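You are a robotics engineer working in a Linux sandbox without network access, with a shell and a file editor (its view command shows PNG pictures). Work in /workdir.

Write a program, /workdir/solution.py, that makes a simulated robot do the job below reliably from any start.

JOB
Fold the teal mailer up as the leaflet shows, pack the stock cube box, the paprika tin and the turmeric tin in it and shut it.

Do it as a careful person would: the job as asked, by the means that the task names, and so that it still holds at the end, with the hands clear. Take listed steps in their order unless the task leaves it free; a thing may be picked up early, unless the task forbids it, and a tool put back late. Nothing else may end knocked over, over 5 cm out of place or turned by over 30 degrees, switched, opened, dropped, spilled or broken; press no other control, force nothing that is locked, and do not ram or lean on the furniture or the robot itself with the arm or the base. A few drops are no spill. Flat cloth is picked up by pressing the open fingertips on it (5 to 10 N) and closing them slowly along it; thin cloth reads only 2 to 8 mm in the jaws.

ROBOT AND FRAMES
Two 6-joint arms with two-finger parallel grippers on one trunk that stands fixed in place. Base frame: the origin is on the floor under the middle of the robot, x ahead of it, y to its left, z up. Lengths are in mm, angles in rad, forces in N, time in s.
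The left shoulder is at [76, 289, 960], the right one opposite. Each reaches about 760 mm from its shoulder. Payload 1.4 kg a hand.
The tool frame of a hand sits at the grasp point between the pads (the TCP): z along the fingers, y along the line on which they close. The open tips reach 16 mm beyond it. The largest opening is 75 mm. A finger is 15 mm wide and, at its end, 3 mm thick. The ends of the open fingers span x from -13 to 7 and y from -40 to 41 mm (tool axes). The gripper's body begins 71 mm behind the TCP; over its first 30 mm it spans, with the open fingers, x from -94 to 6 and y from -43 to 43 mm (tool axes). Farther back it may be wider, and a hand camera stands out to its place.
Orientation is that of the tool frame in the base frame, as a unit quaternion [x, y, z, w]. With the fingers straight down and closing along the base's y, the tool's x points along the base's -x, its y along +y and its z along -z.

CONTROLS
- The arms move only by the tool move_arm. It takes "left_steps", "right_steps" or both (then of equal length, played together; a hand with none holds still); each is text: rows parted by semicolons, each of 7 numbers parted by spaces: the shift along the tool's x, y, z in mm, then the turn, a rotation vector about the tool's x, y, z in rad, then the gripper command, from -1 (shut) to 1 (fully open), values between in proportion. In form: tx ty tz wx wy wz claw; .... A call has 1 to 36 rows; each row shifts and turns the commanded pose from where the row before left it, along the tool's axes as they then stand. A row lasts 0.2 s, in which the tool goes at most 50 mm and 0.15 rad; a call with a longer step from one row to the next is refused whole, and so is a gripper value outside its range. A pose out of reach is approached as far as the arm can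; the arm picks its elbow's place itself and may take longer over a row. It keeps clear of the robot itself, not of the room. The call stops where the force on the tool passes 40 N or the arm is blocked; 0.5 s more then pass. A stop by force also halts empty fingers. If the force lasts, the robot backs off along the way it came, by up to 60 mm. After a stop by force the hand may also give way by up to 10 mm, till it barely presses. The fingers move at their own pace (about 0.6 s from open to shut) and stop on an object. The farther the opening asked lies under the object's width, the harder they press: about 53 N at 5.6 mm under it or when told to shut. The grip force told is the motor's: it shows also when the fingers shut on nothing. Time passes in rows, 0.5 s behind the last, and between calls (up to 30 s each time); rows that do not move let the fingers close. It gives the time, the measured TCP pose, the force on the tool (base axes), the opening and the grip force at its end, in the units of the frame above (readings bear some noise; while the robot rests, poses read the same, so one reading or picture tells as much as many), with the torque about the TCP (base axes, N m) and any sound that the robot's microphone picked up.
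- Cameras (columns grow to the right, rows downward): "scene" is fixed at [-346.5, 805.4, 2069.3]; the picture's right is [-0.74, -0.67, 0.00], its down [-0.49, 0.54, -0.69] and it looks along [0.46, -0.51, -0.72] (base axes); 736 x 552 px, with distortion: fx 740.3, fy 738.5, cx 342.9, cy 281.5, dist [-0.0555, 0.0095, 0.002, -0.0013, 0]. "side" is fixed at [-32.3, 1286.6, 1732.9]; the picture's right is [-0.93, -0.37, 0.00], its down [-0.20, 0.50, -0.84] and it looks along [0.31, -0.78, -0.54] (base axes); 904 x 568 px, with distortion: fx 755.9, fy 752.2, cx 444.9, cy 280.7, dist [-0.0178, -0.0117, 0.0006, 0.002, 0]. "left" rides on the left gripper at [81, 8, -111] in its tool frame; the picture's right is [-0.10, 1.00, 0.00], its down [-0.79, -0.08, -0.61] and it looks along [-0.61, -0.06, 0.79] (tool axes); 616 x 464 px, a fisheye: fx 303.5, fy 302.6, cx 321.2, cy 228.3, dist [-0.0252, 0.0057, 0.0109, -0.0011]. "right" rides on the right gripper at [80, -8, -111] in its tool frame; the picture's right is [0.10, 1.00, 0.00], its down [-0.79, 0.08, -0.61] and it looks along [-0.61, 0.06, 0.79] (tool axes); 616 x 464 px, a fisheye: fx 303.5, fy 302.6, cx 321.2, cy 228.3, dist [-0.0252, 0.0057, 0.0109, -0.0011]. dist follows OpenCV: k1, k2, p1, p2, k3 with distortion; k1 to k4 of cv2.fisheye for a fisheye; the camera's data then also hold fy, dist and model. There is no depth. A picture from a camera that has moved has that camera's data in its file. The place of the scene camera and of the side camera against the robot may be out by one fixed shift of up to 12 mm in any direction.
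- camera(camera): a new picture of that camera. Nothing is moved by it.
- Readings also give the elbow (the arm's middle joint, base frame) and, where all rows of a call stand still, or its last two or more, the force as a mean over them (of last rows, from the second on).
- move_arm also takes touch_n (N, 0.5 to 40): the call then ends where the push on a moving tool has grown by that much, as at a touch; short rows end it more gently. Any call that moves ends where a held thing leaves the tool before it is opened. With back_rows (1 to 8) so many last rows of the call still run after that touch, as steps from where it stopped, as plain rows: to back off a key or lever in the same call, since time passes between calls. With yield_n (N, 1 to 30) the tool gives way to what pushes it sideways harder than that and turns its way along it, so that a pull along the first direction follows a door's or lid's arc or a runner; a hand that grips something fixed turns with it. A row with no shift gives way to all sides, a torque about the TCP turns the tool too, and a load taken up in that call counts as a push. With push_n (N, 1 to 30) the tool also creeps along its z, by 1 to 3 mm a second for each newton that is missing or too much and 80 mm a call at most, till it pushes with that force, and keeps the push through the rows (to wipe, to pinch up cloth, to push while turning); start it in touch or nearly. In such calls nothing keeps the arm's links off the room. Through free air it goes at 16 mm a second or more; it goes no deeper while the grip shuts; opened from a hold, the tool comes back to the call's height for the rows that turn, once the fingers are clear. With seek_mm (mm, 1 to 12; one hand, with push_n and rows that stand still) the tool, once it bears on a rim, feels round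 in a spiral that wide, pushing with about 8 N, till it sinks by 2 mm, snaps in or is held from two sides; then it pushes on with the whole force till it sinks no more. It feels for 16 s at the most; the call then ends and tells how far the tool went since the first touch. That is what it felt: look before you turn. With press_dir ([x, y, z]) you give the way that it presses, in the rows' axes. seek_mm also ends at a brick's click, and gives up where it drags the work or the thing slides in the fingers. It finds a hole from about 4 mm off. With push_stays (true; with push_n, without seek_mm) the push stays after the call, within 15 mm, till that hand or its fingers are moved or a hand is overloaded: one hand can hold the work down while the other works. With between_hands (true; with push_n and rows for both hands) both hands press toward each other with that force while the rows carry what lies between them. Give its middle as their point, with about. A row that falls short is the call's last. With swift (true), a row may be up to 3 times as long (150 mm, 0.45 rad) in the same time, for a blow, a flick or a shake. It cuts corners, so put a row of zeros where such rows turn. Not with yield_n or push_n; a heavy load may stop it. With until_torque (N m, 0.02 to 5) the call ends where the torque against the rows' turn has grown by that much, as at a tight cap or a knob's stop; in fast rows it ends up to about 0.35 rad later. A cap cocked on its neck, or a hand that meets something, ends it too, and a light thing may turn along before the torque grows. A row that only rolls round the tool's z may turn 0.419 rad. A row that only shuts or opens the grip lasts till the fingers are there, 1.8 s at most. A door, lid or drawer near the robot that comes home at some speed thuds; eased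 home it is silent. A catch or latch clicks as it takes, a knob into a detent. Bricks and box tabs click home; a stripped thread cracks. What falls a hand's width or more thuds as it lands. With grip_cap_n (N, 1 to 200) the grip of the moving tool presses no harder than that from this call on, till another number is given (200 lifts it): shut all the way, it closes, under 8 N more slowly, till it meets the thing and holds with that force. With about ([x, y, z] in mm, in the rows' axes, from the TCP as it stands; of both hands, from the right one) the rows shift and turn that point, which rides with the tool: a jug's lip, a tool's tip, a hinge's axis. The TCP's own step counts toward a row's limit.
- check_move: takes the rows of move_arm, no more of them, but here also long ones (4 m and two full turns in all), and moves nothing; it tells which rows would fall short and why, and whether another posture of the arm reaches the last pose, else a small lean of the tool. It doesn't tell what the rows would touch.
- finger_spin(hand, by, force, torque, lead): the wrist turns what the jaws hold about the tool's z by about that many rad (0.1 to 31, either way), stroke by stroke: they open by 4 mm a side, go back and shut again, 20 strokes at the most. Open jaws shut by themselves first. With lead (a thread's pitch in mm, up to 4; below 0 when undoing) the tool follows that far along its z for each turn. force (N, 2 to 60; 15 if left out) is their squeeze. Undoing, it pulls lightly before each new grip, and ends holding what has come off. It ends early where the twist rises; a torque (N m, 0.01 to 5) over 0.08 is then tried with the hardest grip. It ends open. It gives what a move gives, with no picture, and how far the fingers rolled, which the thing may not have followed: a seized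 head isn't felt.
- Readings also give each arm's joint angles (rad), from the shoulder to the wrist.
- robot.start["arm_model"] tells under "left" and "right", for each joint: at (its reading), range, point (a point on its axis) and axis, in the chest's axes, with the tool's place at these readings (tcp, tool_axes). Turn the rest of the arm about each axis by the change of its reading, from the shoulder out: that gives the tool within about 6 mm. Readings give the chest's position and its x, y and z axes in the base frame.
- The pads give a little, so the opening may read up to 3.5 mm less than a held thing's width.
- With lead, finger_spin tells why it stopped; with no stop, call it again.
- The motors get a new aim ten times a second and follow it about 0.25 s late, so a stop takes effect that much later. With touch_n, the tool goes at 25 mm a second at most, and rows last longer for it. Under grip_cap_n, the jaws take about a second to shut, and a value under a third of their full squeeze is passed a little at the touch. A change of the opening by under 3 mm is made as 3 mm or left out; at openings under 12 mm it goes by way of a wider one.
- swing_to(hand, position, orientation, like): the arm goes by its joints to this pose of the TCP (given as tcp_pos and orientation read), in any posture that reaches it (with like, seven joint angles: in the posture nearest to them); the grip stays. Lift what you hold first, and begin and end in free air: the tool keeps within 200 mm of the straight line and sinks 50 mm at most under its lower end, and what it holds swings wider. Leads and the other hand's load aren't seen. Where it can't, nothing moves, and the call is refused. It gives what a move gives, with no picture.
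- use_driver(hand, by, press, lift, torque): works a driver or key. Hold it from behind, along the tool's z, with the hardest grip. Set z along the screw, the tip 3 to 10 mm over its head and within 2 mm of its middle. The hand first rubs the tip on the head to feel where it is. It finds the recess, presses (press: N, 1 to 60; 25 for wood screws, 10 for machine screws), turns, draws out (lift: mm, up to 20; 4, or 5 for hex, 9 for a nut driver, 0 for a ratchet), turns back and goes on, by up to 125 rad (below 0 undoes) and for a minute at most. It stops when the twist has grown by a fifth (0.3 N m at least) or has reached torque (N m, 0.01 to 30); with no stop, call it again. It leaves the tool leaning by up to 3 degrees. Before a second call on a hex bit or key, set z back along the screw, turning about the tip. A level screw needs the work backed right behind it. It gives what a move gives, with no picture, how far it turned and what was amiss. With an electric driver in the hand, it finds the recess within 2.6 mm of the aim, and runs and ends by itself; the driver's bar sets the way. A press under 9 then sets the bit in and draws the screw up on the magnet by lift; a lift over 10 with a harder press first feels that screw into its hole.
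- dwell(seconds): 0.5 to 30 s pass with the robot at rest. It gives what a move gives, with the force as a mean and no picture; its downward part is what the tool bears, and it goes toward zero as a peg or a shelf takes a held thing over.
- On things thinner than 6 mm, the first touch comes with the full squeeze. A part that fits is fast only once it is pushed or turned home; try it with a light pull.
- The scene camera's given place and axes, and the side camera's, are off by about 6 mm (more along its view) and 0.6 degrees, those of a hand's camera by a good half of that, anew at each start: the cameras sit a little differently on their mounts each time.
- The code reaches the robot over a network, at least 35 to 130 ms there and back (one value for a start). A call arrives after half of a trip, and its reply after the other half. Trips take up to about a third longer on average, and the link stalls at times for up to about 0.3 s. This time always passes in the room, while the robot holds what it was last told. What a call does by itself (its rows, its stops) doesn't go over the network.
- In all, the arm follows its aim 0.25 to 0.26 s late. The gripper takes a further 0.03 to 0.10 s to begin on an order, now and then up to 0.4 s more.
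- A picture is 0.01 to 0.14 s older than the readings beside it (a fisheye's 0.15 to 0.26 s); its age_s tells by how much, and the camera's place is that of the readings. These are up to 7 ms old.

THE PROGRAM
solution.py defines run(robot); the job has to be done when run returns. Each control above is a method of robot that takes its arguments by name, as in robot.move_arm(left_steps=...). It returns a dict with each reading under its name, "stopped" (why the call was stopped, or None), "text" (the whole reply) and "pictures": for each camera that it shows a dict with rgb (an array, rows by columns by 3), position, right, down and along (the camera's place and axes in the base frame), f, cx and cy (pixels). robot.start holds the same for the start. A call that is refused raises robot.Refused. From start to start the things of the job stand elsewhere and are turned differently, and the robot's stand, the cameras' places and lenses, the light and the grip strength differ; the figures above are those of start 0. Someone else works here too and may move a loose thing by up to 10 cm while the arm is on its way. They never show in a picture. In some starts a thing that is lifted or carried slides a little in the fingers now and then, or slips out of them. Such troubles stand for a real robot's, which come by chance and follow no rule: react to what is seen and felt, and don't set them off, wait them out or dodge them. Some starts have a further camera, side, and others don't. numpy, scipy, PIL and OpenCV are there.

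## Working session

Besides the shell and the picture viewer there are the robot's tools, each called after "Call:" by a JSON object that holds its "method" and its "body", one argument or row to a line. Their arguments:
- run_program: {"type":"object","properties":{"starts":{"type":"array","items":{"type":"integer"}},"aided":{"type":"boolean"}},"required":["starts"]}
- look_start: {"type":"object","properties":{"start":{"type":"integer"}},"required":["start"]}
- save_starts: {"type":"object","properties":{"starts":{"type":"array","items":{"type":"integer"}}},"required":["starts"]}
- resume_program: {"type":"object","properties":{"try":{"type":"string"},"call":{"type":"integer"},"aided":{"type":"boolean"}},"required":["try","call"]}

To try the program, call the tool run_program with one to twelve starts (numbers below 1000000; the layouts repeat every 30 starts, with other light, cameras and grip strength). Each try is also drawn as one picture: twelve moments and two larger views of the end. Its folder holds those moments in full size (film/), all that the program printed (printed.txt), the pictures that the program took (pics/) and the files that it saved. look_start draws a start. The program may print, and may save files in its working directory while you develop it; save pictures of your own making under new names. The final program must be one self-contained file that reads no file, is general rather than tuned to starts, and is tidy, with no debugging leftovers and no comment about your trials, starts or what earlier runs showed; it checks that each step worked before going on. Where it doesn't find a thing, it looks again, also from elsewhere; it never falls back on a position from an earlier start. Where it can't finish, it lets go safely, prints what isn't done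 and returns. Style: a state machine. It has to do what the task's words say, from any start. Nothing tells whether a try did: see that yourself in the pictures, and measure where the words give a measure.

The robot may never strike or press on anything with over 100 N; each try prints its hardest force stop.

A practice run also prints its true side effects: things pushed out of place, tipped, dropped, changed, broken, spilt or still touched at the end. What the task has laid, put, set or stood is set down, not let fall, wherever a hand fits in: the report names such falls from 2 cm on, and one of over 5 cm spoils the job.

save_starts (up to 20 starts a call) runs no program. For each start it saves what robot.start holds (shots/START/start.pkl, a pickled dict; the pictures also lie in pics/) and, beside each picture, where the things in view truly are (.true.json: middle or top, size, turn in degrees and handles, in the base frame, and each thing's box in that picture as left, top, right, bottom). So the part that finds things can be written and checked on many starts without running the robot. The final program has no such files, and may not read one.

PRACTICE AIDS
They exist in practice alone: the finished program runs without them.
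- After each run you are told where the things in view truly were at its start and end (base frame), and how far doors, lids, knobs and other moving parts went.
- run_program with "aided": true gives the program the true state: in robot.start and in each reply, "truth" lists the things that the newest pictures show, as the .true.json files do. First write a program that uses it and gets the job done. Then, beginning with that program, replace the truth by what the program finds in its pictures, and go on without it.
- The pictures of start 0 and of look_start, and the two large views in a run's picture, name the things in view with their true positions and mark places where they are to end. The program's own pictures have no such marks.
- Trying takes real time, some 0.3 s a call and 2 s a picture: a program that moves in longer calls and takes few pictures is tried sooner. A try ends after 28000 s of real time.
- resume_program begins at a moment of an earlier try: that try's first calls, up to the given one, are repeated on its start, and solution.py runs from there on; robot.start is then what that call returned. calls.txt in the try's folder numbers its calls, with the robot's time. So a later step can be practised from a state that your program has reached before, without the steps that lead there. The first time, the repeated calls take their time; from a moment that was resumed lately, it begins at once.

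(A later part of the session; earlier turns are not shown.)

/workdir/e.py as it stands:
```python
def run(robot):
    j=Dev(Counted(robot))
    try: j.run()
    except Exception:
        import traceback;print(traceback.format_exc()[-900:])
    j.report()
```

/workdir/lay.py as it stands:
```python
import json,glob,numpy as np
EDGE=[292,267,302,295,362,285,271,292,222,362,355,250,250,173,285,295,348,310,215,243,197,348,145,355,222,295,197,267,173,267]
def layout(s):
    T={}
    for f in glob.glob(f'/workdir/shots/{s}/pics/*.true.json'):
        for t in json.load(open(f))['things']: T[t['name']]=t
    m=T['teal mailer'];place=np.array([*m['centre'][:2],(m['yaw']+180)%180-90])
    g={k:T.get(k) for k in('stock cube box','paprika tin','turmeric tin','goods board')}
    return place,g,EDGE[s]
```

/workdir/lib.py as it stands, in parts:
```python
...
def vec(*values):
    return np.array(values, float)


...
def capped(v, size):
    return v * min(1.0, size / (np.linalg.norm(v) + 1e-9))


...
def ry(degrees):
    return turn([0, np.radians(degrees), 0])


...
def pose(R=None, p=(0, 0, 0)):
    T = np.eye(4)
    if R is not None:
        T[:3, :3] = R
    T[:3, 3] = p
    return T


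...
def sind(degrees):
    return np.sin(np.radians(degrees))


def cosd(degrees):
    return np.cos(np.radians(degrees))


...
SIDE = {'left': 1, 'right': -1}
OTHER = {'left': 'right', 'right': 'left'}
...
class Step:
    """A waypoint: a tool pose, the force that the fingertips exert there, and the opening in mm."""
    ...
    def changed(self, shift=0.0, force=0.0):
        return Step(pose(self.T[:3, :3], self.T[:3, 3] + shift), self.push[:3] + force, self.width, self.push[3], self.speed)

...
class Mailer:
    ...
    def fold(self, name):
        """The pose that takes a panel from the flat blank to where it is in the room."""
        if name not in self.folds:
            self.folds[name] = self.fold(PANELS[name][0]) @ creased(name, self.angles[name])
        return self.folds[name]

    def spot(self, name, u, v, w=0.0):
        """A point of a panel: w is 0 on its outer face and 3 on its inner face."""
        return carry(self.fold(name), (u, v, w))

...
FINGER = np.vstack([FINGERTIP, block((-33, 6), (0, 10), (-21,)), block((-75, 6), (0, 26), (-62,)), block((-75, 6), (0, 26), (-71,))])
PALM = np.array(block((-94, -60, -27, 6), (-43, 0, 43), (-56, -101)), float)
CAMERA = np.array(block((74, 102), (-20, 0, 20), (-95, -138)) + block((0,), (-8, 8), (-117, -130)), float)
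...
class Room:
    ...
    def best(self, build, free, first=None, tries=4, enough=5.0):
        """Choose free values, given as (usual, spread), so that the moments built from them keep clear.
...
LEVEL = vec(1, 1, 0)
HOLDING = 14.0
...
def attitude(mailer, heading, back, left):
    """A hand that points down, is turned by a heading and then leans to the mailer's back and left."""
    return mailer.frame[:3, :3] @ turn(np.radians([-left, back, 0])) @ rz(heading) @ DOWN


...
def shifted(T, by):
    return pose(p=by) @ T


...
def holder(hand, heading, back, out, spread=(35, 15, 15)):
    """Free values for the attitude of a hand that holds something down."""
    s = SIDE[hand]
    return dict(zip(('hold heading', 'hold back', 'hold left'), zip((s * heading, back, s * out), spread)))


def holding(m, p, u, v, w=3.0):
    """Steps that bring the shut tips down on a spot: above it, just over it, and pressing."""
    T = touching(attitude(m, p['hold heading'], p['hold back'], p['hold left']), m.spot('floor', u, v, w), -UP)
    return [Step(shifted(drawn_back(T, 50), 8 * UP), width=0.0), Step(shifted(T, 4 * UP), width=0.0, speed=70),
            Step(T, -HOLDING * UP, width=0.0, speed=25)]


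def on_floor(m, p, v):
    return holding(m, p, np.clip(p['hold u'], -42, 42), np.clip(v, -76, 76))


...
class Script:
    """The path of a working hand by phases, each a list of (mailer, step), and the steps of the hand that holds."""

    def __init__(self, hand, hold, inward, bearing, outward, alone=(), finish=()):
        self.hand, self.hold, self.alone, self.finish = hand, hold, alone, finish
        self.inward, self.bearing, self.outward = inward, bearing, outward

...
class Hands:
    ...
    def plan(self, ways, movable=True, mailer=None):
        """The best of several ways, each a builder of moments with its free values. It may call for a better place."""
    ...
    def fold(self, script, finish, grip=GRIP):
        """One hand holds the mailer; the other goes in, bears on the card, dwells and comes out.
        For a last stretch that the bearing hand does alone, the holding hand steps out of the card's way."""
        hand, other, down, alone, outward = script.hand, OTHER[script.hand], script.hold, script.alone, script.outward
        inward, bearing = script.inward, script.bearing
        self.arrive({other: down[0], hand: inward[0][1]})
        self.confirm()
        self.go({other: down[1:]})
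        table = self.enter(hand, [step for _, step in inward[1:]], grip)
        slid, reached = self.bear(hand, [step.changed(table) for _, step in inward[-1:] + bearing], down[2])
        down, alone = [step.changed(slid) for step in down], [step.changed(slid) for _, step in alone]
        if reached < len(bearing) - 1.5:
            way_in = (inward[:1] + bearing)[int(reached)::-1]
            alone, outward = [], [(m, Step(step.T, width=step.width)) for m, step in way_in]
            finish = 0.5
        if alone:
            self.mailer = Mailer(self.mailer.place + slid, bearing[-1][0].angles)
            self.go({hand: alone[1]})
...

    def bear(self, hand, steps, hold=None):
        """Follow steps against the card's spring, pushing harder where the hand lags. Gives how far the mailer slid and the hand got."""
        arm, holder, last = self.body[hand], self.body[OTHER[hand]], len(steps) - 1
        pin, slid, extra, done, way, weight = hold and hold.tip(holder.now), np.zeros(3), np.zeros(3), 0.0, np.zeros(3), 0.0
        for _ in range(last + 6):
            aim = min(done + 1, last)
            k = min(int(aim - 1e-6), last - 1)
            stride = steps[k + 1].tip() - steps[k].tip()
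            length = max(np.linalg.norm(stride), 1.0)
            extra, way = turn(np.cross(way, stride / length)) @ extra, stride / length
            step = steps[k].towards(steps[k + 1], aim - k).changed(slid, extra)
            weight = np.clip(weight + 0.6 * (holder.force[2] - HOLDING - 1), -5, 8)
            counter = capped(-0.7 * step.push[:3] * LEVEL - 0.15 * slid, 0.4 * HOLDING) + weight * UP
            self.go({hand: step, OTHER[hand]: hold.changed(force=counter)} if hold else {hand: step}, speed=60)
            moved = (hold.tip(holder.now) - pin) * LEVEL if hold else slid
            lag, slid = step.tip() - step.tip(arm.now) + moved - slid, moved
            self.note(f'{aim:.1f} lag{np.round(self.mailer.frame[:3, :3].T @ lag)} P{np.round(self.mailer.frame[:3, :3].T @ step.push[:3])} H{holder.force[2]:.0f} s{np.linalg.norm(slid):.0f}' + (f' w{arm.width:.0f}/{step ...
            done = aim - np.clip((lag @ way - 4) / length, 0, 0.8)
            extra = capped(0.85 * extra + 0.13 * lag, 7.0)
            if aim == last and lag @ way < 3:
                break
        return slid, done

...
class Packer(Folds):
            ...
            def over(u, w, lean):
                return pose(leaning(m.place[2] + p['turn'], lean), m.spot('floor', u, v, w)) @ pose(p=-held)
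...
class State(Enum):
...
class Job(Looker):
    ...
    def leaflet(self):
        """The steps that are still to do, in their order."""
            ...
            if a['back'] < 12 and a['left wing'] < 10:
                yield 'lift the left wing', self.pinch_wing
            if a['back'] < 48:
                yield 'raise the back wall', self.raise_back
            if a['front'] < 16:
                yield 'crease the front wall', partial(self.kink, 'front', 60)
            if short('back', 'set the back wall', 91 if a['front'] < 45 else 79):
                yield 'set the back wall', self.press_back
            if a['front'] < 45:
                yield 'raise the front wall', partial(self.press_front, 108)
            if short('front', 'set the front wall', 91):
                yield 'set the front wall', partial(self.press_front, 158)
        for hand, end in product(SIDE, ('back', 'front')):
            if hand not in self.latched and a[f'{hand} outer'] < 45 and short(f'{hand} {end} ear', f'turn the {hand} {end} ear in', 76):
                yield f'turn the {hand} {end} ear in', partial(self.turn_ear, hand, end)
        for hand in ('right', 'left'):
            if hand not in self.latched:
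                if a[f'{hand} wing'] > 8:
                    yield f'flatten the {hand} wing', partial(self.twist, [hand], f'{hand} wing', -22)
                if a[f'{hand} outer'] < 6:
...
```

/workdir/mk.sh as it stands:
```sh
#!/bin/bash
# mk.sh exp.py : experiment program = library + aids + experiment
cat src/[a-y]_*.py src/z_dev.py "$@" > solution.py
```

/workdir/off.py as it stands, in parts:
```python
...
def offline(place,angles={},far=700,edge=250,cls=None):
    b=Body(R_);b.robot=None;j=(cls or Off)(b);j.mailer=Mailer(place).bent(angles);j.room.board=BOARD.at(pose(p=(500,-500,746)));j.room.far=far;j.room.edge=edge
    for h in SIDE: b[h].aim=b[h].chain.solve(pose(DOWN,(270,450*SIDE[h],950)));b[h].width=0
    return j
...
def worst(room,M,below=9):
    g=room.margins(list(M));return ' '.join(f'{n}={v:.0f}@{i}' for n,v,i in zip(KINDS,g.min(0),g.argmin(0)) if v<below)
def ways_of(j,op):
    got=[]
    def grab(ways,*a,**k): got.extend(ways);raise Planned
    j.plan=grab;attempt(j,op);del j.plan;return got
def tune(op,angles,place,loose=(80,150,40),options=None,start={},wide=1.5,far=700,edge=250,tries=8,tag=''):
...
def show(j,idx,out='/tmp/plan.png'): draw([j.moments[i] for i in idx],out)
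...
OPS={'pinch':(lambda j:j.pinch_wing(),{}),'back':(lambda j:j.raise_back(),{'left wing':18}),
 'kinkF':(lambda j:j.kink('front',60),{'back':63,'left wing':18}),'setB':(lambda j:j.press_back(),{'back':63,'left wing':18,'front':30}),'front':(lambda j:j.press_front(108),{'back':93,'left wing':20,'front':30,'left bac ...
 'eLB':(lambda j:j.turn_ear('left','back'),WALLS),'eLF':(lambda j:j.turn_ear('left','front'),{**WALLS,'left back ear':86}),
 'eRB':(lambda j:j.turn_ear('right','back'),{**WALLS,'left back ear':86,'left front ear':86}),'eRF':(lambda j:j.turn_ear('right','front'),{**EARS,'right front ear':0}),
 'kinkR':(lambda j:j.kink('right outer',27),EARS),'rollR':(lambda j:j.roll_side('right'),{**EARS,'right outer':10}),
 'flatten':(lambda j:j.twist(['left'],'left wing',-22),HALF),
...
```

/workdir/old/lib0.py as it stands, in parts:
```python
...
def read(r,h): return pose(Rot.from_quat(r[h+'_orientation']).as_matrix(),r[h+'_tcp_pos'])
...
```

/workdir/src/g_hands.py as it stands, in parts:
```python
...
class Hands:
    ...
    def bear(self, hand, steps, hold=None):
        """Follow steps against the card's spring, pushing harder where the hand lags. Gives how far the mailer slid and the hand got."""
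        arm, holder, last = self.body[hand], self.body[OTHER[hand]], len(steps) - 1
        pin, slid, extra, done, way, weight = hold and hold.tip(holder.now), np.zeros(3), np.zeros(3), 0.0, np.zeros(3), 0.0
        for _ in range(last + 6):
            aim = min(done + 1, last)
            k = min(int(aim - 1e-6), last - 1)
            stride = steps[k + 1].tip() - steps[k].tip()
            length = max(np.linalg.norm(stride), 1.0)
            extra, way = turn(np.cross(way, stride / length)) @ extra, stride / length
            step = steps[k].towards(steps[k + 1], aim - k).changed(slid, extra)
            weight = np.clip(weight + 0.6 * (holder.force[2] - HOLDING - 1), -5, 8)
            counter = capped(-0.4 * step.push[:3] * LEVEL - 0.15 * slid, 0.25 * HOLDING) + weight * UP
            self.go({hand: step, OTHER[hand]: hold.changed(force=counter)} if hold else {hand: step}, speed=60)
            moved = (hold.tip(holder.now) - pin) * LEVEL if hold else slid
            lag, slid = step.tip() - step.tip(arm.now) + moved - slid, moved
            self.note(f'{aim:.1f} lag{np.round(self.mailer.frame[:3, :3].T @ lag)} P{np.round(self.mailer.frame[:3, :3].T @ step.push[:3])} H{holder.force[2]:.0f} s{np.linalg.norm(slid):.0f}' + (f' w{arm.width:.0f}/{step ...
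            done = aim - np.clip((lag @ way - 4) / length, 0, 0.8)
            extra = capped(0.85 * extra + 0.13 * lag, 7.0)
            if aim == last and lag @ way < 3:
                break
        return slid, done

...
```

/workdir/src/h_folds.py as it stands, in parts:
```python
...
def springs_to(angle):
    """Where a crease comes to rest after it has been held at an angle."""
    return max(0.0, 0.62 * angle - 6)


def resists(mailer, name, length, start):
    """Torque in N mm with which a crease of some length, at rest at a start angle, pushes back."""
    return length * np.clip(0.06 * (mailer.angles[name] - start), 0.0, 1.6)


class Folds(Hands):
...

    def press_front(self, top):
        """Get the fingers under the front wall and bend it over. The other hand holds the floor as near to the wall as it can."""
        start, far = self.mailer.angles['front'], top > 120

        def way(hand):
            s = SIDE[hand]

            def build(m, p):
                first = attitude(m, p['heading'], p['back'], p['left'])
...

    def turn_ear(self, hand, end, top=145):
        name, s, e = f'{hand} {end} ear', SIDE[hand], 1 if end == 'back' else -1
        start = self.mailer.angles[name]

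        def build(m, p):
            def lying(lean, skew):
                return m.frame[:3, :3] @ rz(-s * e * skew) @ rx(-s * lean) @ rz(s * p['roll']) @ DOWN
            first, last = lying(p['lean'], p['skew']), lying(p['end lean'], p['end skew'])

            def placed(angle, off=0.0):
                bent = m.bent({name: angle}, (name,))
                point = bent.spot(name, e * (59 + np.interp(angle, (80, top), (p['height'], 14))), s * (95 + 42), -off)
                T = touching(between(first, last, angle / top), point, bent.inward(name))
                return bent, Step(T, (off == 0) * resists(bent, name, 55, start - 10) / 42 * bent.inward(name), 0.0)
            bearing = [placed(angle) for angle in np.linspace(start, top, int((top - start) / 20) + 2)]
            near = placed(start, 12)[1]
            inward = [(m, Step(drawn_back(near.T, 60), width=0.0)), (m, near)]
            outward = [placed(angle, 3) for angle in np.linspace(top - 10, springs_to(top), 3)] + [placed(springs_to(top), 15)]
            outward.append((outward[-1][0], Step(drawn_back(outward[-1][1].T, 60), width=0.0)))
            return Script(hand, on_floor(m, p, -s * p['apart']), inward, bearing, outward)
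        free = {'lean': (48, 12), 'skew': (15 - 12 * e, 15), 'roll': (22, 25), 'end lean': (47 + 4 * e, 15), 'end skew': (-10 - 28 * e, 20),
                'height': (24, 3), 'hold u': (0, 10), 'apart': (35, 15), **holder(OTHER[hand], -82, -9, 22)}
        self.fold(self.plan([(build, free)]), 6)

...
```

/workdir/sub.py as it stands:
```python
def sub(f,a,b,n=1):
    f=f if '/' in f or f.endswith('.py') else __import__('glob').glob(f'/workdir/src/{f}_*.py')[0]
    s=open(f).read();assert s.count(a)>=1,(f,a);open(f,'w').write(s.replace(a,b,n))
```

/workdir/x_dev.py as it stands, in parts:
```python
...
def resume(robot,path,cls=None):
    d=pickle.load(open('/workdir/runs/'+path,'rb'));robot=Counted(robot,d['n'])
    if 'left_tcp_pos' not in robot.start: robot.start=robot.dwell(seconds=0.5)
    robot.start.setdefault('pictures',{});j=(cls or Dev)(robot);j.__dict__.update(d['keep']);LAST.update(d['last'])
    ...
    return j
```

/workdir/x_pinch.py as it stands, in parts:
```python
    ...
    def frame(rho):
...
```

View /workdir/runs/094_start52/film.png

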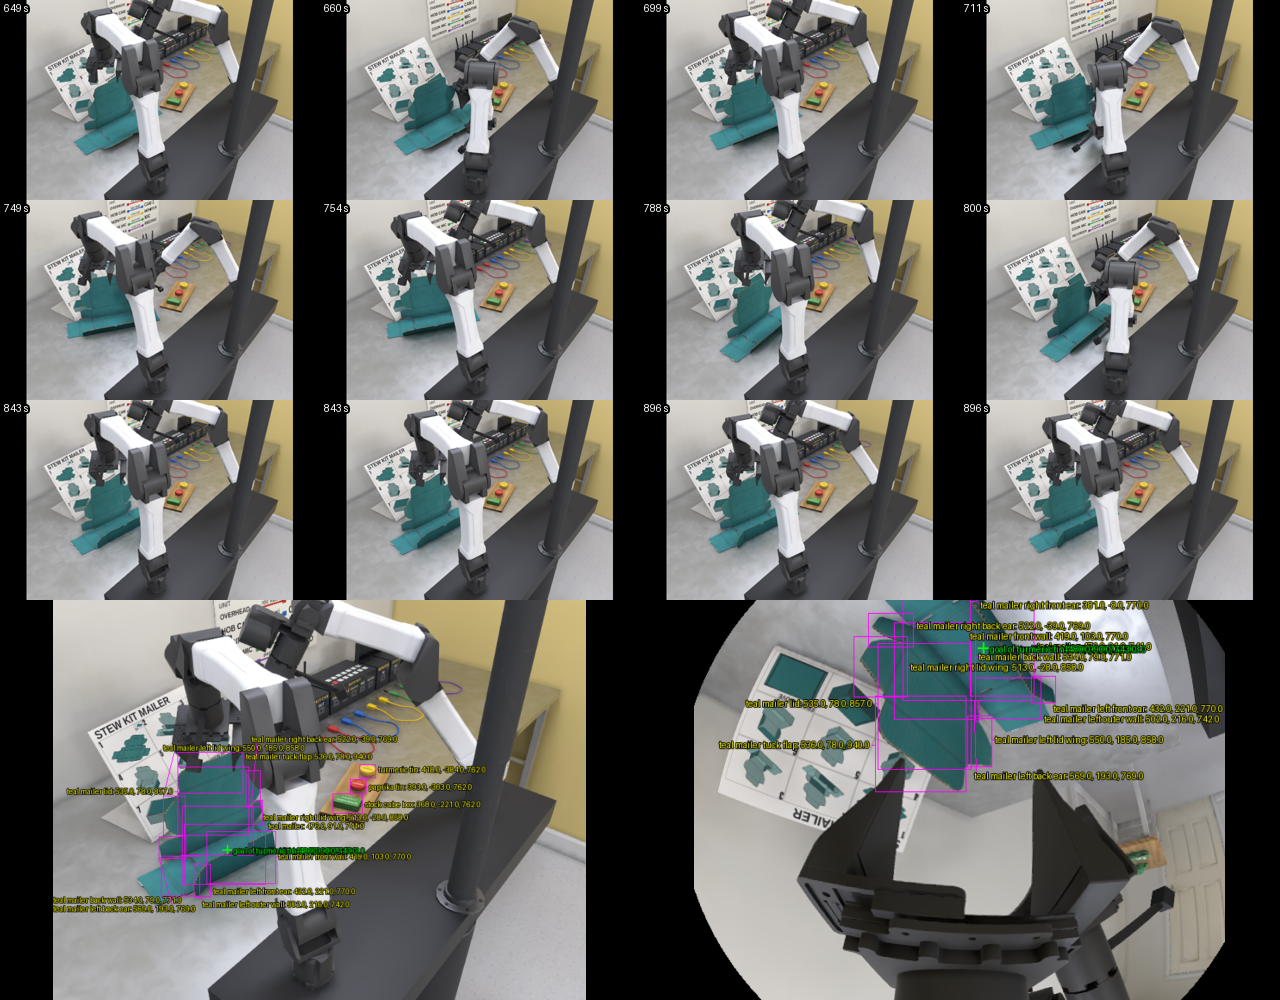

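```bash
cd /workdir && cp src/h_folds.py old/h_folds_ctx14a.py && python - <<'E'
exec(open('sub.py').read())
s=open('src/h_folds.py').read()
a=s.index("    def press_front(self");b=s.index("    def turn_ear(self")
new='''    def press_front(self, top=158, wide=70.0):
        """Two open fingers side by side push the front wall by its edge, and press it far over, so that it stays upright."""
        start = self.mailer.angles['front']

        def way(hand):
            s = SIDE[hand]

            def build(m, p):
                def placed(angle, off=0.0):
                    bent = m.bent({'front': angle}, ('front',))
                    lean = np.interp(angle, (50, 100, 145), (p['back'], p['mid back'], p['end back']))
                    R, face = attitude(m, 0, lean, 0), max(angle, 90 + WEDGE + lean)
                    normal, upward = m.way(sind(face), 0, cosd(face)), m.way(-cosd(face), 0, sind(face))
                    corner = bent.spot('front', -117, p['v']) - np.interp(angle, (30, 80, 125), (17, 13, 8)) * upward - off * normal
                    push = np.interp(angle, (125, 140, 155), (resists(bent, 'front', 190, start - 5) / 54, 11, 17))
                    aim = np.interp(angle, (80, 110, 135), (90, 115, 150)) + max(0, angle - 135)
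                    return bent, Step(pose(R, corner) @ pose(p=(5, 0, -16)), (off == 0) * push * m.way(sind(aim), 0, cosd(aim)), wide)
                near = placed(start, 10)[1]
                inward = [(m, Step(shifted(near.T, m.way(*by)), width=wide)) for by in ((-12, 0, 45), (0, 0, 0))]
                bearing = [placed(angle) for angle in np.linspace(start, top, int((top - start) / 15) + 2)]
                rest = springs_to(top)
                outward = [(bent, step.changed(force=-0.7 * step.push[:3])) for bent, step in bearing[-2::-1] if bent.angles['front'] > rest]
                bent, clear = placed(rest, 14)
                outward += [(bent, clear), (bent, Step(shifted(clear.T, m.way(-12, 10 * s, 40)), width=wide))]
                return Script(hand, on_floor(m, p, p['v'] - s * p['apart']), inward, bearing, outward)
            return build, {'back': (-30, 6), 'mid back': (-22, 8), 'end back': (-30, 10), 'v': (0, 25), 'hold u': (13, 5), 'apart': (55, 10),
                           **holder(OTHER[hand], -92, -3, 41, (20, 8, 8))}
        self.fold(self.plan([way('left'), way('right')]), 14)

'''
open('src/h_folds.py','w').write(s[:a]+new+s[b:])
sub('f',"PALM = np.array","WEDGE = 37.0\nPALM = np.array")
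sub('m',"""            if a['front'] < 45:
                yield 'raise the front wall', partial(self.press_front, 108)
""","")
sub('m',"partial(self.press_front, 158)","self.press_front")
sub('off.py',"j.press_front(108)","j.press_front()");sub('off.py',"'setF':(lambda j:j.press_front(158),{'back':93,'left wing':20,'front':60,'left back ear':-30,'right back ear':-30}),","")
E
cat src/[a-y]_*.py > lib.py
cat > /tmp/t1.py <<'E'
exec(open('/workdir/off.py').read())
import sys
n='front';o=[int(sys.argv[1])]
for pl in ((420,60,0),(460,76,-9),(420,210,0),(380,60,0)):
    j=tune(*OPS[n],pl,loose=(0,0,0),wide=1.5,tries=3,tag=f'{n} {pl}',options=o)
j=tune(*OPS[n],(420,60,0),wide=1.5,tries=3,tag=f'{n} free',options=o)
if o==[0]: show(j,[1,6,11])
E
(python /tmp/t1.py 0 > /tmp/o1.txt &  python /tmp/t1.py 1 > /tmp/o2.txt; wait); cat /tmp/o1.txt /tmp/o2.txt
```

```text
front (420, 60, 0) way0 cost 35.3 m-4.5 3s back=-10 mid back=-36 end back=-51 v=6 hold u=13 apart=71 hold heading=113 hold back=-3 hold left=-46 x=420 y=60 yaw=0 | l:trunk=-2@1 l:table=6@11 l:card=9@1 r:card=-2@9 arms=-5@11
front (460, 76, -9) way0 cost 14.5 m0.6 2s back=-24 mid back=-37 end back=-24 v=21 hold u=8 apart=84 hold heading=93 hold back=-3 hold left=-45 x=460 y=76 yaw=-9 | l:card=8@11 r:table=9@1 r:card=1@8 arms=2@8
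front (420, 210, 0) way0 cost 26.6 m-2.6 2s back=-10 mid back=-35 end back=-50 v=47 hold u=9 apart=86 hold heading=77 hold back=-14 hold left=-44 x=420 y=210 yaw=-0 | l:trunk=-3@1 l:table=7@11 l:card=8@2 r:table=7@1 r:card=4@8 arms=1@11
front (380, 60, 0) way0 cost 53.2 m-7.1 2s back=-2 mid back=-14 end back=-22 v=27 hold u=9 apart=84 hold heading=93 hold back=-2 hold left=-46 x=380 y=60 yaw=-0 | l:trunk=-7@2 l:card=5@11 r:table=7@1 r:card=-1@8 arms=2@7
front free way0 cost 12.3 m1.6 3s back=-25 mid back=-31 end back=-32 v=7 hold u=10 apart=83 hold heading=110 hold back=-0 hold left=-46 x=464 y=49 yaw=-8 | r:table=8@1 r:card=3@8 arms=2@9
front (420, 60, 0) way1 cost 34.9 m-2.1 3s back=-10 mid back=-21 end back=-27 v=-12 hold u=10 apart=90 hold heading=-96 hold back=-10 hold left=45 x=420 y=60 yaw=-0 | l:table=9@1 l:card=-2@8 r:trunk=-1@1 r:card=9@1 arms=3@9
front (460, 76, -9) way1 cost 25.2 m-0.4 2s back=-23 mid back=-31 end back=-24 v=-38 hold u=8 apart=89 hold heading=-79 hold back=-11 hold left=44 x=460 y=76 yaw=-9 | l:card=-0@7 r:trunk=8@1 arms=1@9
front (420, 210, 0) way1 cost 44.6 m-3.1 2s back=-11 mid back=-28 end back=-51 v=-41 hold u=7 apart=86 hold heading=-78 hold back=-11 hold left=45 x=420 y=210 yaw=0 | l:table=6@1 l:card=-1@7 r:joint=0@4 r:trunk=-3@1 r:table=4@11 r:card=9@1 arms=4@11
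front (380, 60, 0) way1 cost 61.2 m-7.3 3s back=-2 mid back=-22 end back=-35 v=-46 hold u=3 apart=92 hold heading=-70 hold back=-15 hold left=43 x=380 y=60 yaw=0 | l:table=9@1 l:card=2@8 r:trunk=-7@2 r:card=8@2 arms=3@9
front free way1 cost 26.0 m-3.8 3s back=-36 mid back=-41 end back=-25 v=-13 hold u=14 apart=84 hold heading=-96 hold back=-13 hold left=44 x=464 y=54 yaw=20 | l:table=9@1 l:card=-4@8 arms=1@9
```

View /tmp/plan.png

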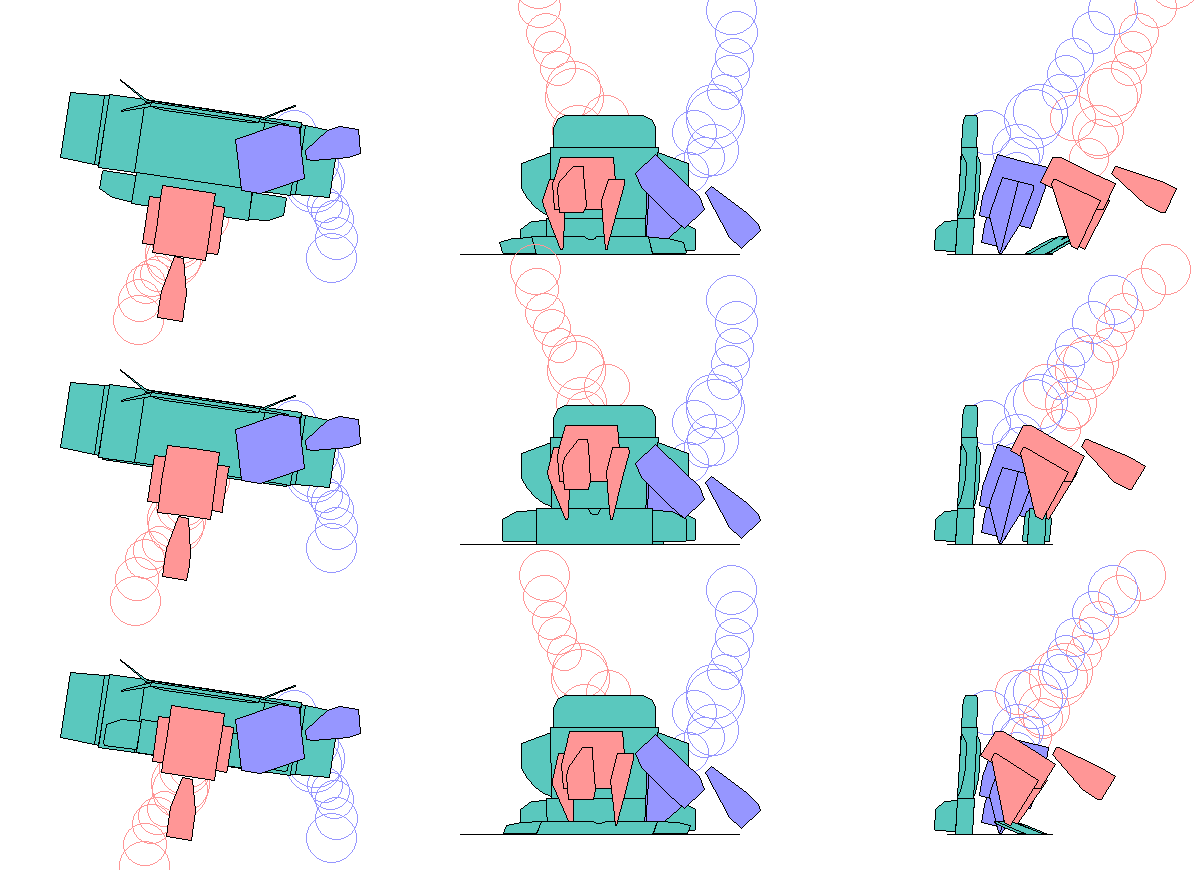

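```bash
cd /workdir && python - <<'E'
exec(open('sub.py').read())
s=open('src/h_folds.py').read()
a=s.index("    def press_front(self");b=s.index("    def turn_ear(self")
new='''    def press_front(self, top=158, wide=66.0):
        """One hand stands behind the back wall. The other, with its fingers side by side, pushes the front wall's edge up and far over."""
        start = self.mailer.angles['front']

        def way(hand):
            s = SIDE[hand]

            def build(m, p):
                def placed(angle, off=0.0):
                    bent = m.bent({'front': angle}, ('front',))
                    lean = np.interp(angle, (50, 100, 145), (p['back'], p['mid back'], p['end back']))
                    face, aim = max(angle, 90 + WEDGE + lean), np.interp(angle, (30, 60, 90, 120, 140, top), (102, 110, 118, 132, 148, top + 4))
                    overlap = np.interp(angle, (30, 80, 125), (17, 13, 8))
                    corner = bent.spot('front', -117, p['v']) + m.frame[:3, :3] @ ry(face) @ vec(overlap, 0, -off) + m.way(4 * (off == 0), 0, 0)
                    push = np.interp(angle, (125, 140, 155), (resists(bent, 'front', 190, start - 3) / 55 / cosd(aim - angle), 11, 17))
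                    T = pose(attitude(m, 0, lean, 0), corner) @ pose(p=(5, 0, -16))
                    return bent, Step(T, (off == 0) * push * m.way(sind(aim), 0, cosd(aim)), wide)
                near = placed(start, 8)[1]
                inward = [(m, Step(shifted(near.T, m.way(*by)), width=wide)) for by in ((-12, 0, 45), (0, 0, 0))]
                bearing = [placed(angle) for angle in np.linspace(start, top, int((top - start) / 15) + 2)]
                rest = springs_to(top)
                outward = [(bent, step.changed(force=-0.7 * step.push[:3])) for bent, step in bearing[-2::-1] if bent.angles['front'] > rest]
                bent, clear = placed(rest, 14)
                outward += [(bent, clear), (bent, Step(shifted(clear.T, m.way(-12, 0, 40)), width=wide))]
                return Script(hand, holding(m, p, 68, p['v'] - s * p['apart'], 0.0), inward, bearing, outward, brace=0.8)
            return build, {'back': (-17, 5), 'mid back': (-12, 6), 'end back': (-28, 10), 'v': (-20 * s, 20), 'apart': (10, 10),
                           **holder(OTHER[hand], -70, 25, 30, (35, 12, 15))}
        self.fold(self.plan([way('left'), way('right')]), 14)

'''
open('src/h_folds.py','w').write(s[:a]+new+s[b:])
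sub('g',"""outward, alone=(), finish=()):
        self.hand, self.hold, self.alone, self.finish = hand, hold, alone, finish""","""outward, alone=(), finish=(), brace=0.4):
        self.hand, self.hold, self.alone, self.finish, self.brace = hand, hold, alone, finish, brace""")
sub('g',"for _, step in inward[-1:] + bearing], down[2])","for _, step in inward[-1:] + bearing], down[2], script.brace)")
sub('g',"def bear(self, hand, steps, hold=None):","def bear(self, hand, steps, hold=None, brace=0.0):")
sub('g',"capped(-0.4 * step.push[:3] * LEVEL - 0.15 * slid, 0.25 * HOLDING)","capped(-brace * step.push[:3] * LEVEL - 0.15 * slid, 9 * brace)")
E
cat src/[a-y]_*.py > lib.py
(python /tmp/t1.py 0 > /tmp/o1.txt &  python /tmp/t1.py 1 > /tmp/o2.txt; wait); cat /tmp/o1.txt /tmp/o2.txt
```

```text
front (420, 60, 0) way0 cost 14.8 m1.9 2s back=-9 mid back=-15 end back=-28 v=-31 apart=19 hold heading=27 hold back=9 hold left=-41 x=420 y=60 yaw=-0 | l:trunk=2@1 l:card=8@1 r:joint=7@0 r:card=2@1
front (460, 76, -9) way0 cost 106.3 m-7.4 2s back=-15 mid back=-1 end back=-25 v=-93 apart=39 hold heading=81 hold back=18 hold left=-40 x=460 y=76 yaw=-9 | l:card=6@2 r:joint=8@0 r:card=-7@1
front (420, 210, 0) way0 cost 25.6 m4.8 3s back=-8 mid back=-12 end back=-28 v=-101 apart=41 hold heading=9 hold back=7 hold left=-51 x=420 y=210 yaw=-0 | l:trunk=5@1 l:card=8@1 r:card=7@1
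front (380, 60, 0) way0 cost 14.3 m-2.1 2s back=-0 mid back=-12 end back=-30 v=-42 apart=21 hold heading=48 hold back=20 hold left=-46 x=380 y=60 yaw=-0 | l:trunk=-2@1 l:card=8@1 r:joint=5@0 r:card=6@1
front free way0 cost 30.1 m-3.4 2s back=1 mid back=-6 end back=-16 v=-65 apart=-1 hold heading=26 hold back=25 hold left=-45 x=417 y=-82 yaw=-17 | l:joint=-3@7 l:card=-3@11 r:table=7@1 arms=7@16
front (420, 60, 0) way1 cost 24.6 m-2.0 2s back=-9 mid back=-8 end back=-29 v=3 apart=34 hold heading=-40 hold back=14 hold left=43 x=420 y=60 yaw=0 | l:joint=-2@0 l:card=1@1 r:trunk=3@1 r:card=8@1 arms=7@16
front (460, 76, -9) way1 cost 236.5 m-11.4 3s back=-4 mid back=-16 end back=-23 v=28 apart=55 hold heading=-19 hold back=-9 hold left=57 x=460 y=76 yaw=-9 | l:joint=6@0 l:table=5@1 l:card=-11@1 r:joint=-6@8 r:card=5@11
front (420, 210, 0) way1 cost 137.5 m-11.0 3s back=-14 mid back=-34 end back=-35 v=-39 apart=-7 hold heading=4 hold back=-1 hold left=54 x=420 y=210 yaw=-0 | l:table=4@1 l:card=-8@0 r:joint=3@3 r:trunk=-11@1 r:card=8@1 arms=-0@16
front (380, 60, 0) way1 cost 12.4 m-1.8 2s back=-0 mid back=-15 end back=-29 v=21 apart=25 hold heading=-22 hold back=18 hold left=48 x=380 y=60 yaw=0 | r:trunk=-2@1 r:card=8@1
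front free way1 cost 2.1 m7.3 3s back=-12 mid back=-11 end back=-28 v=17 apart=8 hold heading=-43 hold back=21 hold left=44 x=435 y=61 yaw=14 | l:card=7@1 r:card=8@1
```

View /tmp/plan.png

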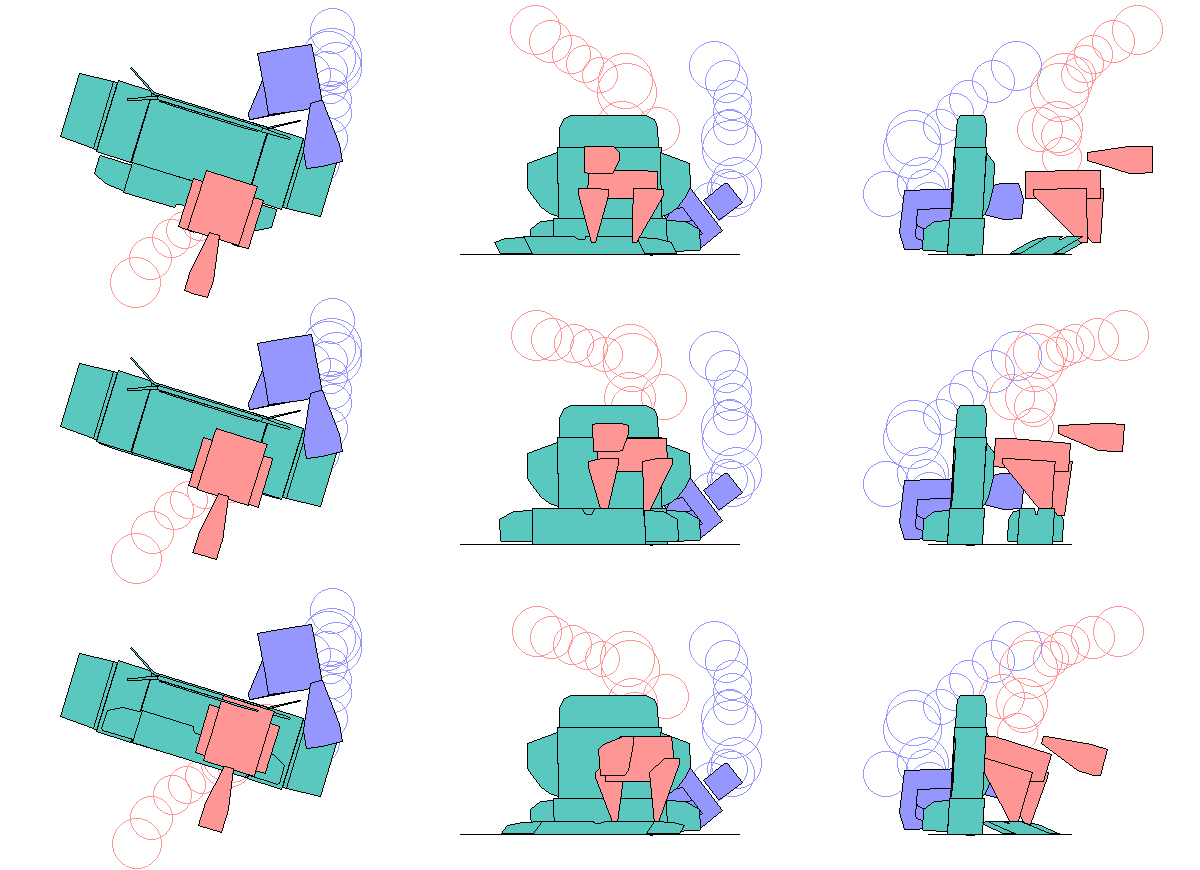

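```bash
cd /workdir && python - <<'E'
exec(open('sub.py').read())
sub('h',"""        def way(hand):
            s = SIDE[hand]

            def build(m, p):
                def placed(angle, off=0.0):
                    bent = m.bent({'front': angle}, ('front',))""","""        def way(hand, v):
            s = SIDE[hand]

            def build(m, p):
                def placed(angle, off=0.0):
                    bent = m.bent({'front': angle}, ('front',))""")
sub('h',"bent.spot('front', -117, p['v'])","bent.spot('front', -117, -s * v)")
sub('h',"holding(m, p, 68, p['v'] - s * p['apart'], 0.0)","holding(m, p, 68, -s * min(85, v + p['apart']), 0.0)")
sub('h',"""{'back': (-17, 5), 'mid back': (-12, 6), 'end back': (-28, 10), 'v': (-20 * s, 20), 'apart': (10, 10),
                           **holder(OTHER[hand], -70, 25, 30, (35, 12, 15))}
        self.fold(self.plan([way('left'), way('right')]), 14)""","""{'back': (-12, 6), 'mid back': (-12, 6), 'end back': (-28, 10), 'apart': (10, 10),
                           **holder(OTHER[hand], -35, 18, 44, (25, 12, 10))}
        self.fold(self.plan([way(hand, v) for v in (52, 16) for hand in SIDE]), 14)""")
E
cat src/[a-y]_*.py > lib.py
cat > /tmp/t1.py <<'E'
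exec(open('/workdir/off.py').read())
import sys
y=int(sys.argv[1])
for x in (380,420,460):
  for yaw in (-20,0,20):
    j=offline((x,y,yaw),OPS['front'][1]);m=j.mailer;row=[]
    for build,free in ways_of(j,OPS['front'][0]):
        c,g,p=j.room.best(lambda p:build(m,p),free,tries=2);row.append(f'{c:.0f}({worst(j.room,build(m,p),1)})')
    print(x,y,yaw,' | '.join(row),flush=True)
E
(python /tmp/t1.py 60 > /tmp/o1.txt &  python /tmp/t1.py 200 > /tmp/o2.txt; wait); cat /tmp/o1.txt /tmp/o2.txt
```

```text
380 60 -20 10(l:trunk=-2@2) | 403(l:card=-15@1 arms=-12@15) | 6(l:trunk=-1@1) | 259(l:card=-13@1 r:trunk=-1@1)
380 60 0 9(l:trunk=-2@1) | 12(r:trunk=-2@1) | 11(l:trunk=-1@1) | 9(r:trunk=-2@1)
380 60 20 221(r:card=-11@1 arms=-3@1) | 10(r:trunk=-2@2) | 79(r:card=-5@0 arms=-8@16) | 6(r:trunk=-1@1)
420 60 -20 1() | 274(l:table=-0@1 l:card=-11@1 arms=-15@16) | 3() | 223(l:card=-10@1 arms=-15@16)
420 60 0 15() | 27(l:card=0@1 arms=-8@16) | 6() | 4()
420 60 20 205(r:card=-12@1) | 1() | 427(r:card=-19@0) | 1()
460 60 -20 1() | 628(l:card=-11@1 r:joint=-11@17 arms=-24@16) | 2() | 416(l:card=-12@1 r:joint=-15@17 arms=-17@16)
460 60 0 83(r:joint=0@1 r:card=-4@1) | 67(l:joint=-2@0 l:card=-3@1 arms=-14@16) | 103(r:card=-6@1) | 80(l:joint=-4@0 l:card=-5@1)
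460 60 20 177(r:card=-9@1) | 3() | 351(r:table=-1@1 r:card=-15@1) | 1()
380 200 -20 10(l:trunk=-2@2) | 23220111(l:card=-8@1 r:joint=-530@17 r:trunk=-65@1) | 6(l:trunk=-1@1) | 5439899(l:card=-12@1 r:joint=-376@17 r:trunk=-42@11)
380 200 0 227(l:trunk=-1@1 r:table=-6@1 r:card=-11@1) | 15499(l:table=-0@1 l:card=-10@1 r:joint=-88@0 r:trunk=-85@0 r:table=-62@1 arms=-34@0) | 42(l:trunk=-1@1 r:table=1@1) | 2249(l:card=-9@1 r:joint=-29@4 r:trunk=-55@2 arms=-12@0)
380 200 20 1085(r:joint=1@0 r:table=-12@1 r:card=-23@1 arms=-17@10) | 689(r:trunk=-46@1) | 466(l:card=-5@11 r:joint=1@1 r:table=-9@1 r:card=-13@1) | 45(r:joint=1@4 r:trunk=-18@1)
420 200 -20 1() | 35394311(l:joint=-308@0 l:trunk=-0@0 l:card=-0@1 r:joint=-577@17 r:trunk=-75@0 r:table=-17@11) | 2() | 9351650(l:joint=-233@0 l:card=-7@1 r:joint=-419@17 r:trunk=-48@11 r:table=-4@11 arms=-29@1)
420 200 0 514(r:joint=1@1 r:table=-15@1 r:card=-13@1) | 6792(l:card=-12@1 r:joint=-57@0 r:trunk=-53@0 r:table=-47@11 arms=-19@17) | 1079(r:joint=-4@1 r:table=-16@1 r:card=-11@1) | 1012(l:card=-8@1 r:joint=-13@5 r:trunk=-42@1 arms=-15@17)
420 200 20 905(r:joint=-4@1 r:table=-3@1 r:card=-22@1 arms=-20@11) | 178(r:joint=-4@4 r:trunk=-28@1) | 339(r:card=-12@1) | 19(r:trunk=-5@1)
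460 200 -20 4() | 66935592(l:joint=-561@0 l:trunk=-45@0 l:card=-19@1 r:joint=-622@17 r:trunk=-74@17 r:table=-47@11) | 4() | 23591227(l:joint=-467@0 l:trunk=-69@0 l:table=-13@1 l:card=-17@1 r:joint=-460@17 r:trunk=-66@10 r:table=-74@11 arms=-20@11)
460 200 0 327(r:table=-9@1 r:card=-12@1) | 9089(l:table=-0@1 l:card=-12@1 r:joint=-52@11 r:trunk=-43@11 r:table=-67@11 arms=-22@0) | 1367(l:card=-10@11 r:joint=-1@1 r:table=-17@1 r:card=-20@1) | 899(l:card=-9@0 r:joint=-15@6 r:trunk=-18@0 r:table=-13@11 arms=-4@17)
460 200 20 1168(r:joint=-53@0 r:card=-9@8 arms=-7@9) | 137(r:joint=-4@4 r:trunk=0@0) | 375(l:card=0@11 r:card=-11@9 arms=-16@9) | 42(r:joint=0@7)
```

```bash
cd /workdir && python - <<'E'
exec(open('sub.py').read())
sub('h',"for v in (52, 16) for hand in SIDE]","for v in (16, 52) for hand in SIDE]")
E
cat > r2.py <<'E'
def run(robot):
    j=resume(robot,'088_start52/ck_0312.pkl');j.aided=True
    j.step,j.action=next(j.leaflet());j.stop_at='turn';j.run(State.WORK)
E
./mk.sh x_dev.py r2.py
```

```text
(no output)
```

Call:
{"method": "resume_program", "body": {
  "try": "088_start52",
  "call": 312,
  "aided": true
}}

```text
start 52: the program ran to its end; ended at 753 s after 49 calls; force stops 0; side effects: none; picture: runs/095_start52/film.png
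truly, at the start (base frame, mm): teal mailer middle [338.0, 110.0, 741.0], turned -130.0 degrees; stock cube box middle [368.0, -221.0, 762.0], turned 17.0 degrees; teal mailer inside top [341.0, 107.0, 743.0], turned -130.0 degrees; paprika tin middle [393.0, -303.0, 762.0], turned 17.0 degrees; turmeric tin middle [418.0, -384.0, 762.0], turned 17.0 degrees; goods board middle [393.0, -303.0, 746.0], turned 17.0 degrees; teal mailer right outer wall middle [256.0, 12.0, 741.0], turned to -0.0 degrees (shut 90.0, open 0.0); teal mailer right wall top middle [235.0, -13.0, 741.0], turned to 0.0 degrees (shut 90.0, open 0.0); teal mailer right front ear middle [194.0, 73.0, 741.0], turned to -0.0 degrees (shut 90.0, open 0.0); teal mailer right inner wall middle [215.0, -37.0, 741.0], turned to 0.0 degrees (shut 90.0, open 0.0); teal mailer right back ear middle [327.0, -39.0, 741.0], turned to 0.0 degrees (shut 90.0, open 0.0); teal mailer front wall middle [271.0, 166.0, 741.0], turned to 0.0 degrees (shut 90.0, open 0.0); teal mailer back wall middle [405.0, 53.0, 741.0], turned to -0.0 degrees (shut 90.0, open 0.0); teal mailer right lid wing middle [403.0, -86.0, 741.0], turned to 0.0 degrees (shut 90.0, open 0.0); teal mailer lid middle [472.0, -2.0, 741.0], turned to -0.0 degrees (shut 90.0, open 0.0); teal mailer left outer wall middle [420.0, 208.0, 741.0], turned to -0.0 degrees (shut 90.0, open 0.0)
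truly, at the end (base frame, mm): teal mailer middle [425.0, 86.0, 741.0], turned -100.0 degrees; stock cube box middle [368.0, -221.0, 762.0], turned 17.0 degrees; teal mailer inside top [429.0, 85.0, 743.0], turned -100.0 degrees; paprika tin middle [393.0, -303.0, 762.0], turned 17.0 degrees; turmeric tin middle [418.0, -384.0, 762.0], turned 17.0 degrees; teal mailer tuck flap middle [479.0, 76.0, 940.0], turned to 0.6 degrees (shut 90.0, open 0.0); teal mailer right lid wing middle [463.0, -31.0, 858.0], turned to 0.2 degrees (shut 90.0, open 0.0); teal mailer left lid wing middle [492.0, 183.0, 858.0], turned to 21.0 degrees (shut 90.0, open 0.0); teal mailer lid middle [481.0, 76.0, 857.0], turned to 0.6 degrees (shut 90.0, open 0.0); teal mailer left front ear middle [375.0, 214.0, 770.0], turned to -30.3 degrees (shut 90.0, open 0.0); teal mailer right front ear middle [335.0, -18.0, 770.0], turned to -30.3 degrees (shut 90.0, open 0.0); teal mailer front wall middle [368.0, 96.0, 770.0], turned to 92.8 degrees (shut 90.0, open 0.0); teal mailer right back ear middle [476.0, -42.0, 769.0], turned to -30.6 degrees (shut 90.0, open 0.0); teal mailer left back ear middle [515.0, 190.0, 769.0], turned to -29.0 degrees (shut 90.0, open 0.0); teal mailer left outer wall middle [447.0, 212.0, 741.0], turned to -0.0 degrees (shut 90.0, open 0.0); teal mailer right outer wall middle [403.0, -40.0, 742.0], turned to 0.0 degrees (shut 90.0, open 0.0)
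truly, parts that move: teal mailer right outer wall turns from 90 (shut) to 0 (open) degrees: -0 at the start, -0 to 0.1 on the way, 0 at the end; teal mailer right wall top turns from 90 (shut) to 0 (open) degrees: 0 at the start, 0 to 0 on the way, -0 at the end; teal mailer right front ear turns from 90 (shut) to 0 (open) degrees: -0 at the start, -56.9 to -0 on the way, -30.3 at the end; teal mailer right inner wall turns from 90 (shut) to 0 (open) degrees: 0 at the start, 0 to 0 on the way, -0 at the end; teal mailer right back ear turns from 90 (shut) to 0 (open) degrees: 0 at the start, -30.7 to 0 on the way, -30.6 at the end; teal mailer front wall turns from 90 (shut) to 0 (open) degrees: 0 at the start, 0 to 155.9 on the way, 92.8 at the end; teal mailer back wall turns from 90 (shut) to 0 (open) degrees: -0 at the start, -0 to 92.3 on the way, 90.6 at the end; teal mailer right lid wing turns from 90 (shut) to 0 (open) degrees: 0 at the start, 0 to 0.2 on the way, 0.2 at the end
```

```bash
cd /workdir && cut -c1-170 runs/095_start52/log.txt | head -70
```

```text
  plan 8.2 m4.1 -12 -12 -28 19 22 12 -52 M(456,81,-9) F=30 B=91 eLB=-29 eRB=-31 wL=21
  plan there 3.6 m6.2 -9 -12 -28 15 31 19 -50 427 81 -10
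  plan 0.4 m8.8 43 4 0 1
  confirmed 0.75 [0.1 1.6 0.2]
  took w2.4 M(456,81,742,-9) B=92
  carried M(427,86,745,-9,t3) B=90
  judged 0.75 after 1 M(425,86,-10) B=92
  SEEN (428.5,82.4,-10.0) F=29 B=91 lid=1 flap=2 eLF=1 eRF=1 eLB=-30 eRB=-31 oR=1 tL=-2 tR=-2 iL=1 iR=2 wL=21 wR=1 ERR(1,-1,0) 
== set the front wall [328] t690 real62
  plan 4.7 m5.2 -10 -17 -29 6 35 18 -50
  confirmed 0.66 [1.7 -0.4 -0.1]
  1.0 lag[3 -1 -0] P[2 0 -0] H14 s0 w66/66 M(427,86,742,-10) F=28
  2.0 lag[2 -2 -5] P[8 0 -2] H12 s1 w66/66 M(428,86,743,-10,t1) F=45
  3.0 lag[5 -3 -4] P[9 0 -3] H12 s1 w66/66 M(428,86,744,-10,t2) F=55
  4.0 lag[11 -3 -2] P[7 -1 -4] H14 s0 w66/66 M(428,86,745,-10,t3) F=60
  4.7 lag[12 -2 -1] P[8 -1 -5] H13 s1 w66/66 M(428,86,744,-10,t2) F=72
  5.2 lag[6 -2 2] P[8 -1 -5] H14 s1 w66/66 M(428,86,742,-10) F=88
  6.1 lag[4 -2 1] P[8 -1 -6] H14 s1 w66/66 M(428,86,743,-10,t2) F=102
  7.1 lag[12 -5 9] P[7 -1 -6] H15 s1 w66/66 M(428,86,742,-10) F=109
  7.8 lag[15 -6 9] P[8 -2 -6] H14 s1 w66/66 M(428,86,-10) F=120
  8.4 lag[13 -5 10] P[10 -2 -9] H14 s1 w66/66 M(427,85,742,-9) F=134
  9.4 lag[17 -6 3] P[11 -3 -14] H14 s1 w66/66 M(427,85,-9) F=139 eLF=-4 eRF=-4
  10.0 lag[20 -4 -2] P[12 -3 -17] H14 s1 w66/66 F=143 eLF=-10 eRF=-10
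  10.0 lag[18 -4 -1] P[12 -2 -17] H14 s1 w66/66 F=145 eLF=-17 eRF=-17
  10.0 lag[18 -4 0] P[12 -2 -17] H14 s1 w66/66 F=147 eLF=-22 eRF=-22
  10.0 lag[18 -3 1] P[12 -2 -16] H14 s1 w66/66 F=148 eLF=-26 eRF=-26
  10.0 lag[17 -3 2] P[12 -2 -16] H14 s1 w66/66 F=149 eLF=-28 eRF=-28
  held F=156 eLF=-57 eRF=-57
  judged 0.85 after 1 M(425,86,-10) F=93 eLF=-30 eRF=-30
  SEEN (429.2,83.0,-10.2) F=92 B=90 flap=3 eLF=-30 eRF=-30 eLB=-29 eRB=-30 oL=-2 oR=-2 tR=-1 iL=3 iR=4 wL=21 wR=1 ERR(-1,1,0) iR:4/-0
== turn the left back ear in [361] t752 real161
```

```bash
cd /workdir && python - <<'E'
exec(open('sub.py').read())
sub('h',"overlap = np.interp(angle, (30, 80, 125), (17, 13, 8))","overlap = np.interp(angle, (30, 125), (14, 10))")
sub('h',"m.way(4 * (off == 0), 0, 0)","m.way(2 * (off == 0), 0, 0)")
sub('h',"**holder(OTHER[hand], -35, 18, 44, (25, 12, 10))}","**holder(OTHER[hand], -35, 18, 47, (25, 12, 10))}")
E
sed 's/    try: j.run()/    j.stop_at="turn"\n    try: j.run()/' e.py > e2.py; ./mk.sh x_dev.py e2.py; cat lg.sh seg.sh
```

```text
#!/bin/bash
# lg.sh run : brief log
grep -E "^==|TROUBLE|plan |calib|judged 0.[0-6]|after [2-9]|ERR\(.*\) .*:" runs/$1/log.txt | awk '/^==/{printf "\n%s |",$0;next} /plan there/{printf " there %s %s (%s %s %s)",$3,$4,$(NF-2),$(NF-1),$NF;next} /plan/{printf " %s %s",$2,$3;next} /ERR/{sub(/.*ERR/,"ERR");gsub(/ [A-Za-z]*=[-0-9]*| M\(.*\)/,"")} {printf " %s",$0}' | sed 's/ real[0-9]*//; s/== //; s/ the / /' | cut -c1-230; echo
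#!/bin/bash
# seg.sh run call [count] : log of the step that begins at a call
awk -v c="[$2]" -v n=${3:-1} '/^==/{if(index($0,c))on=1; if(on&&k++>=n)exit} on' runs/$1/log.txt | sed 's/ real[0-9]*//' | cut -c1-190
```

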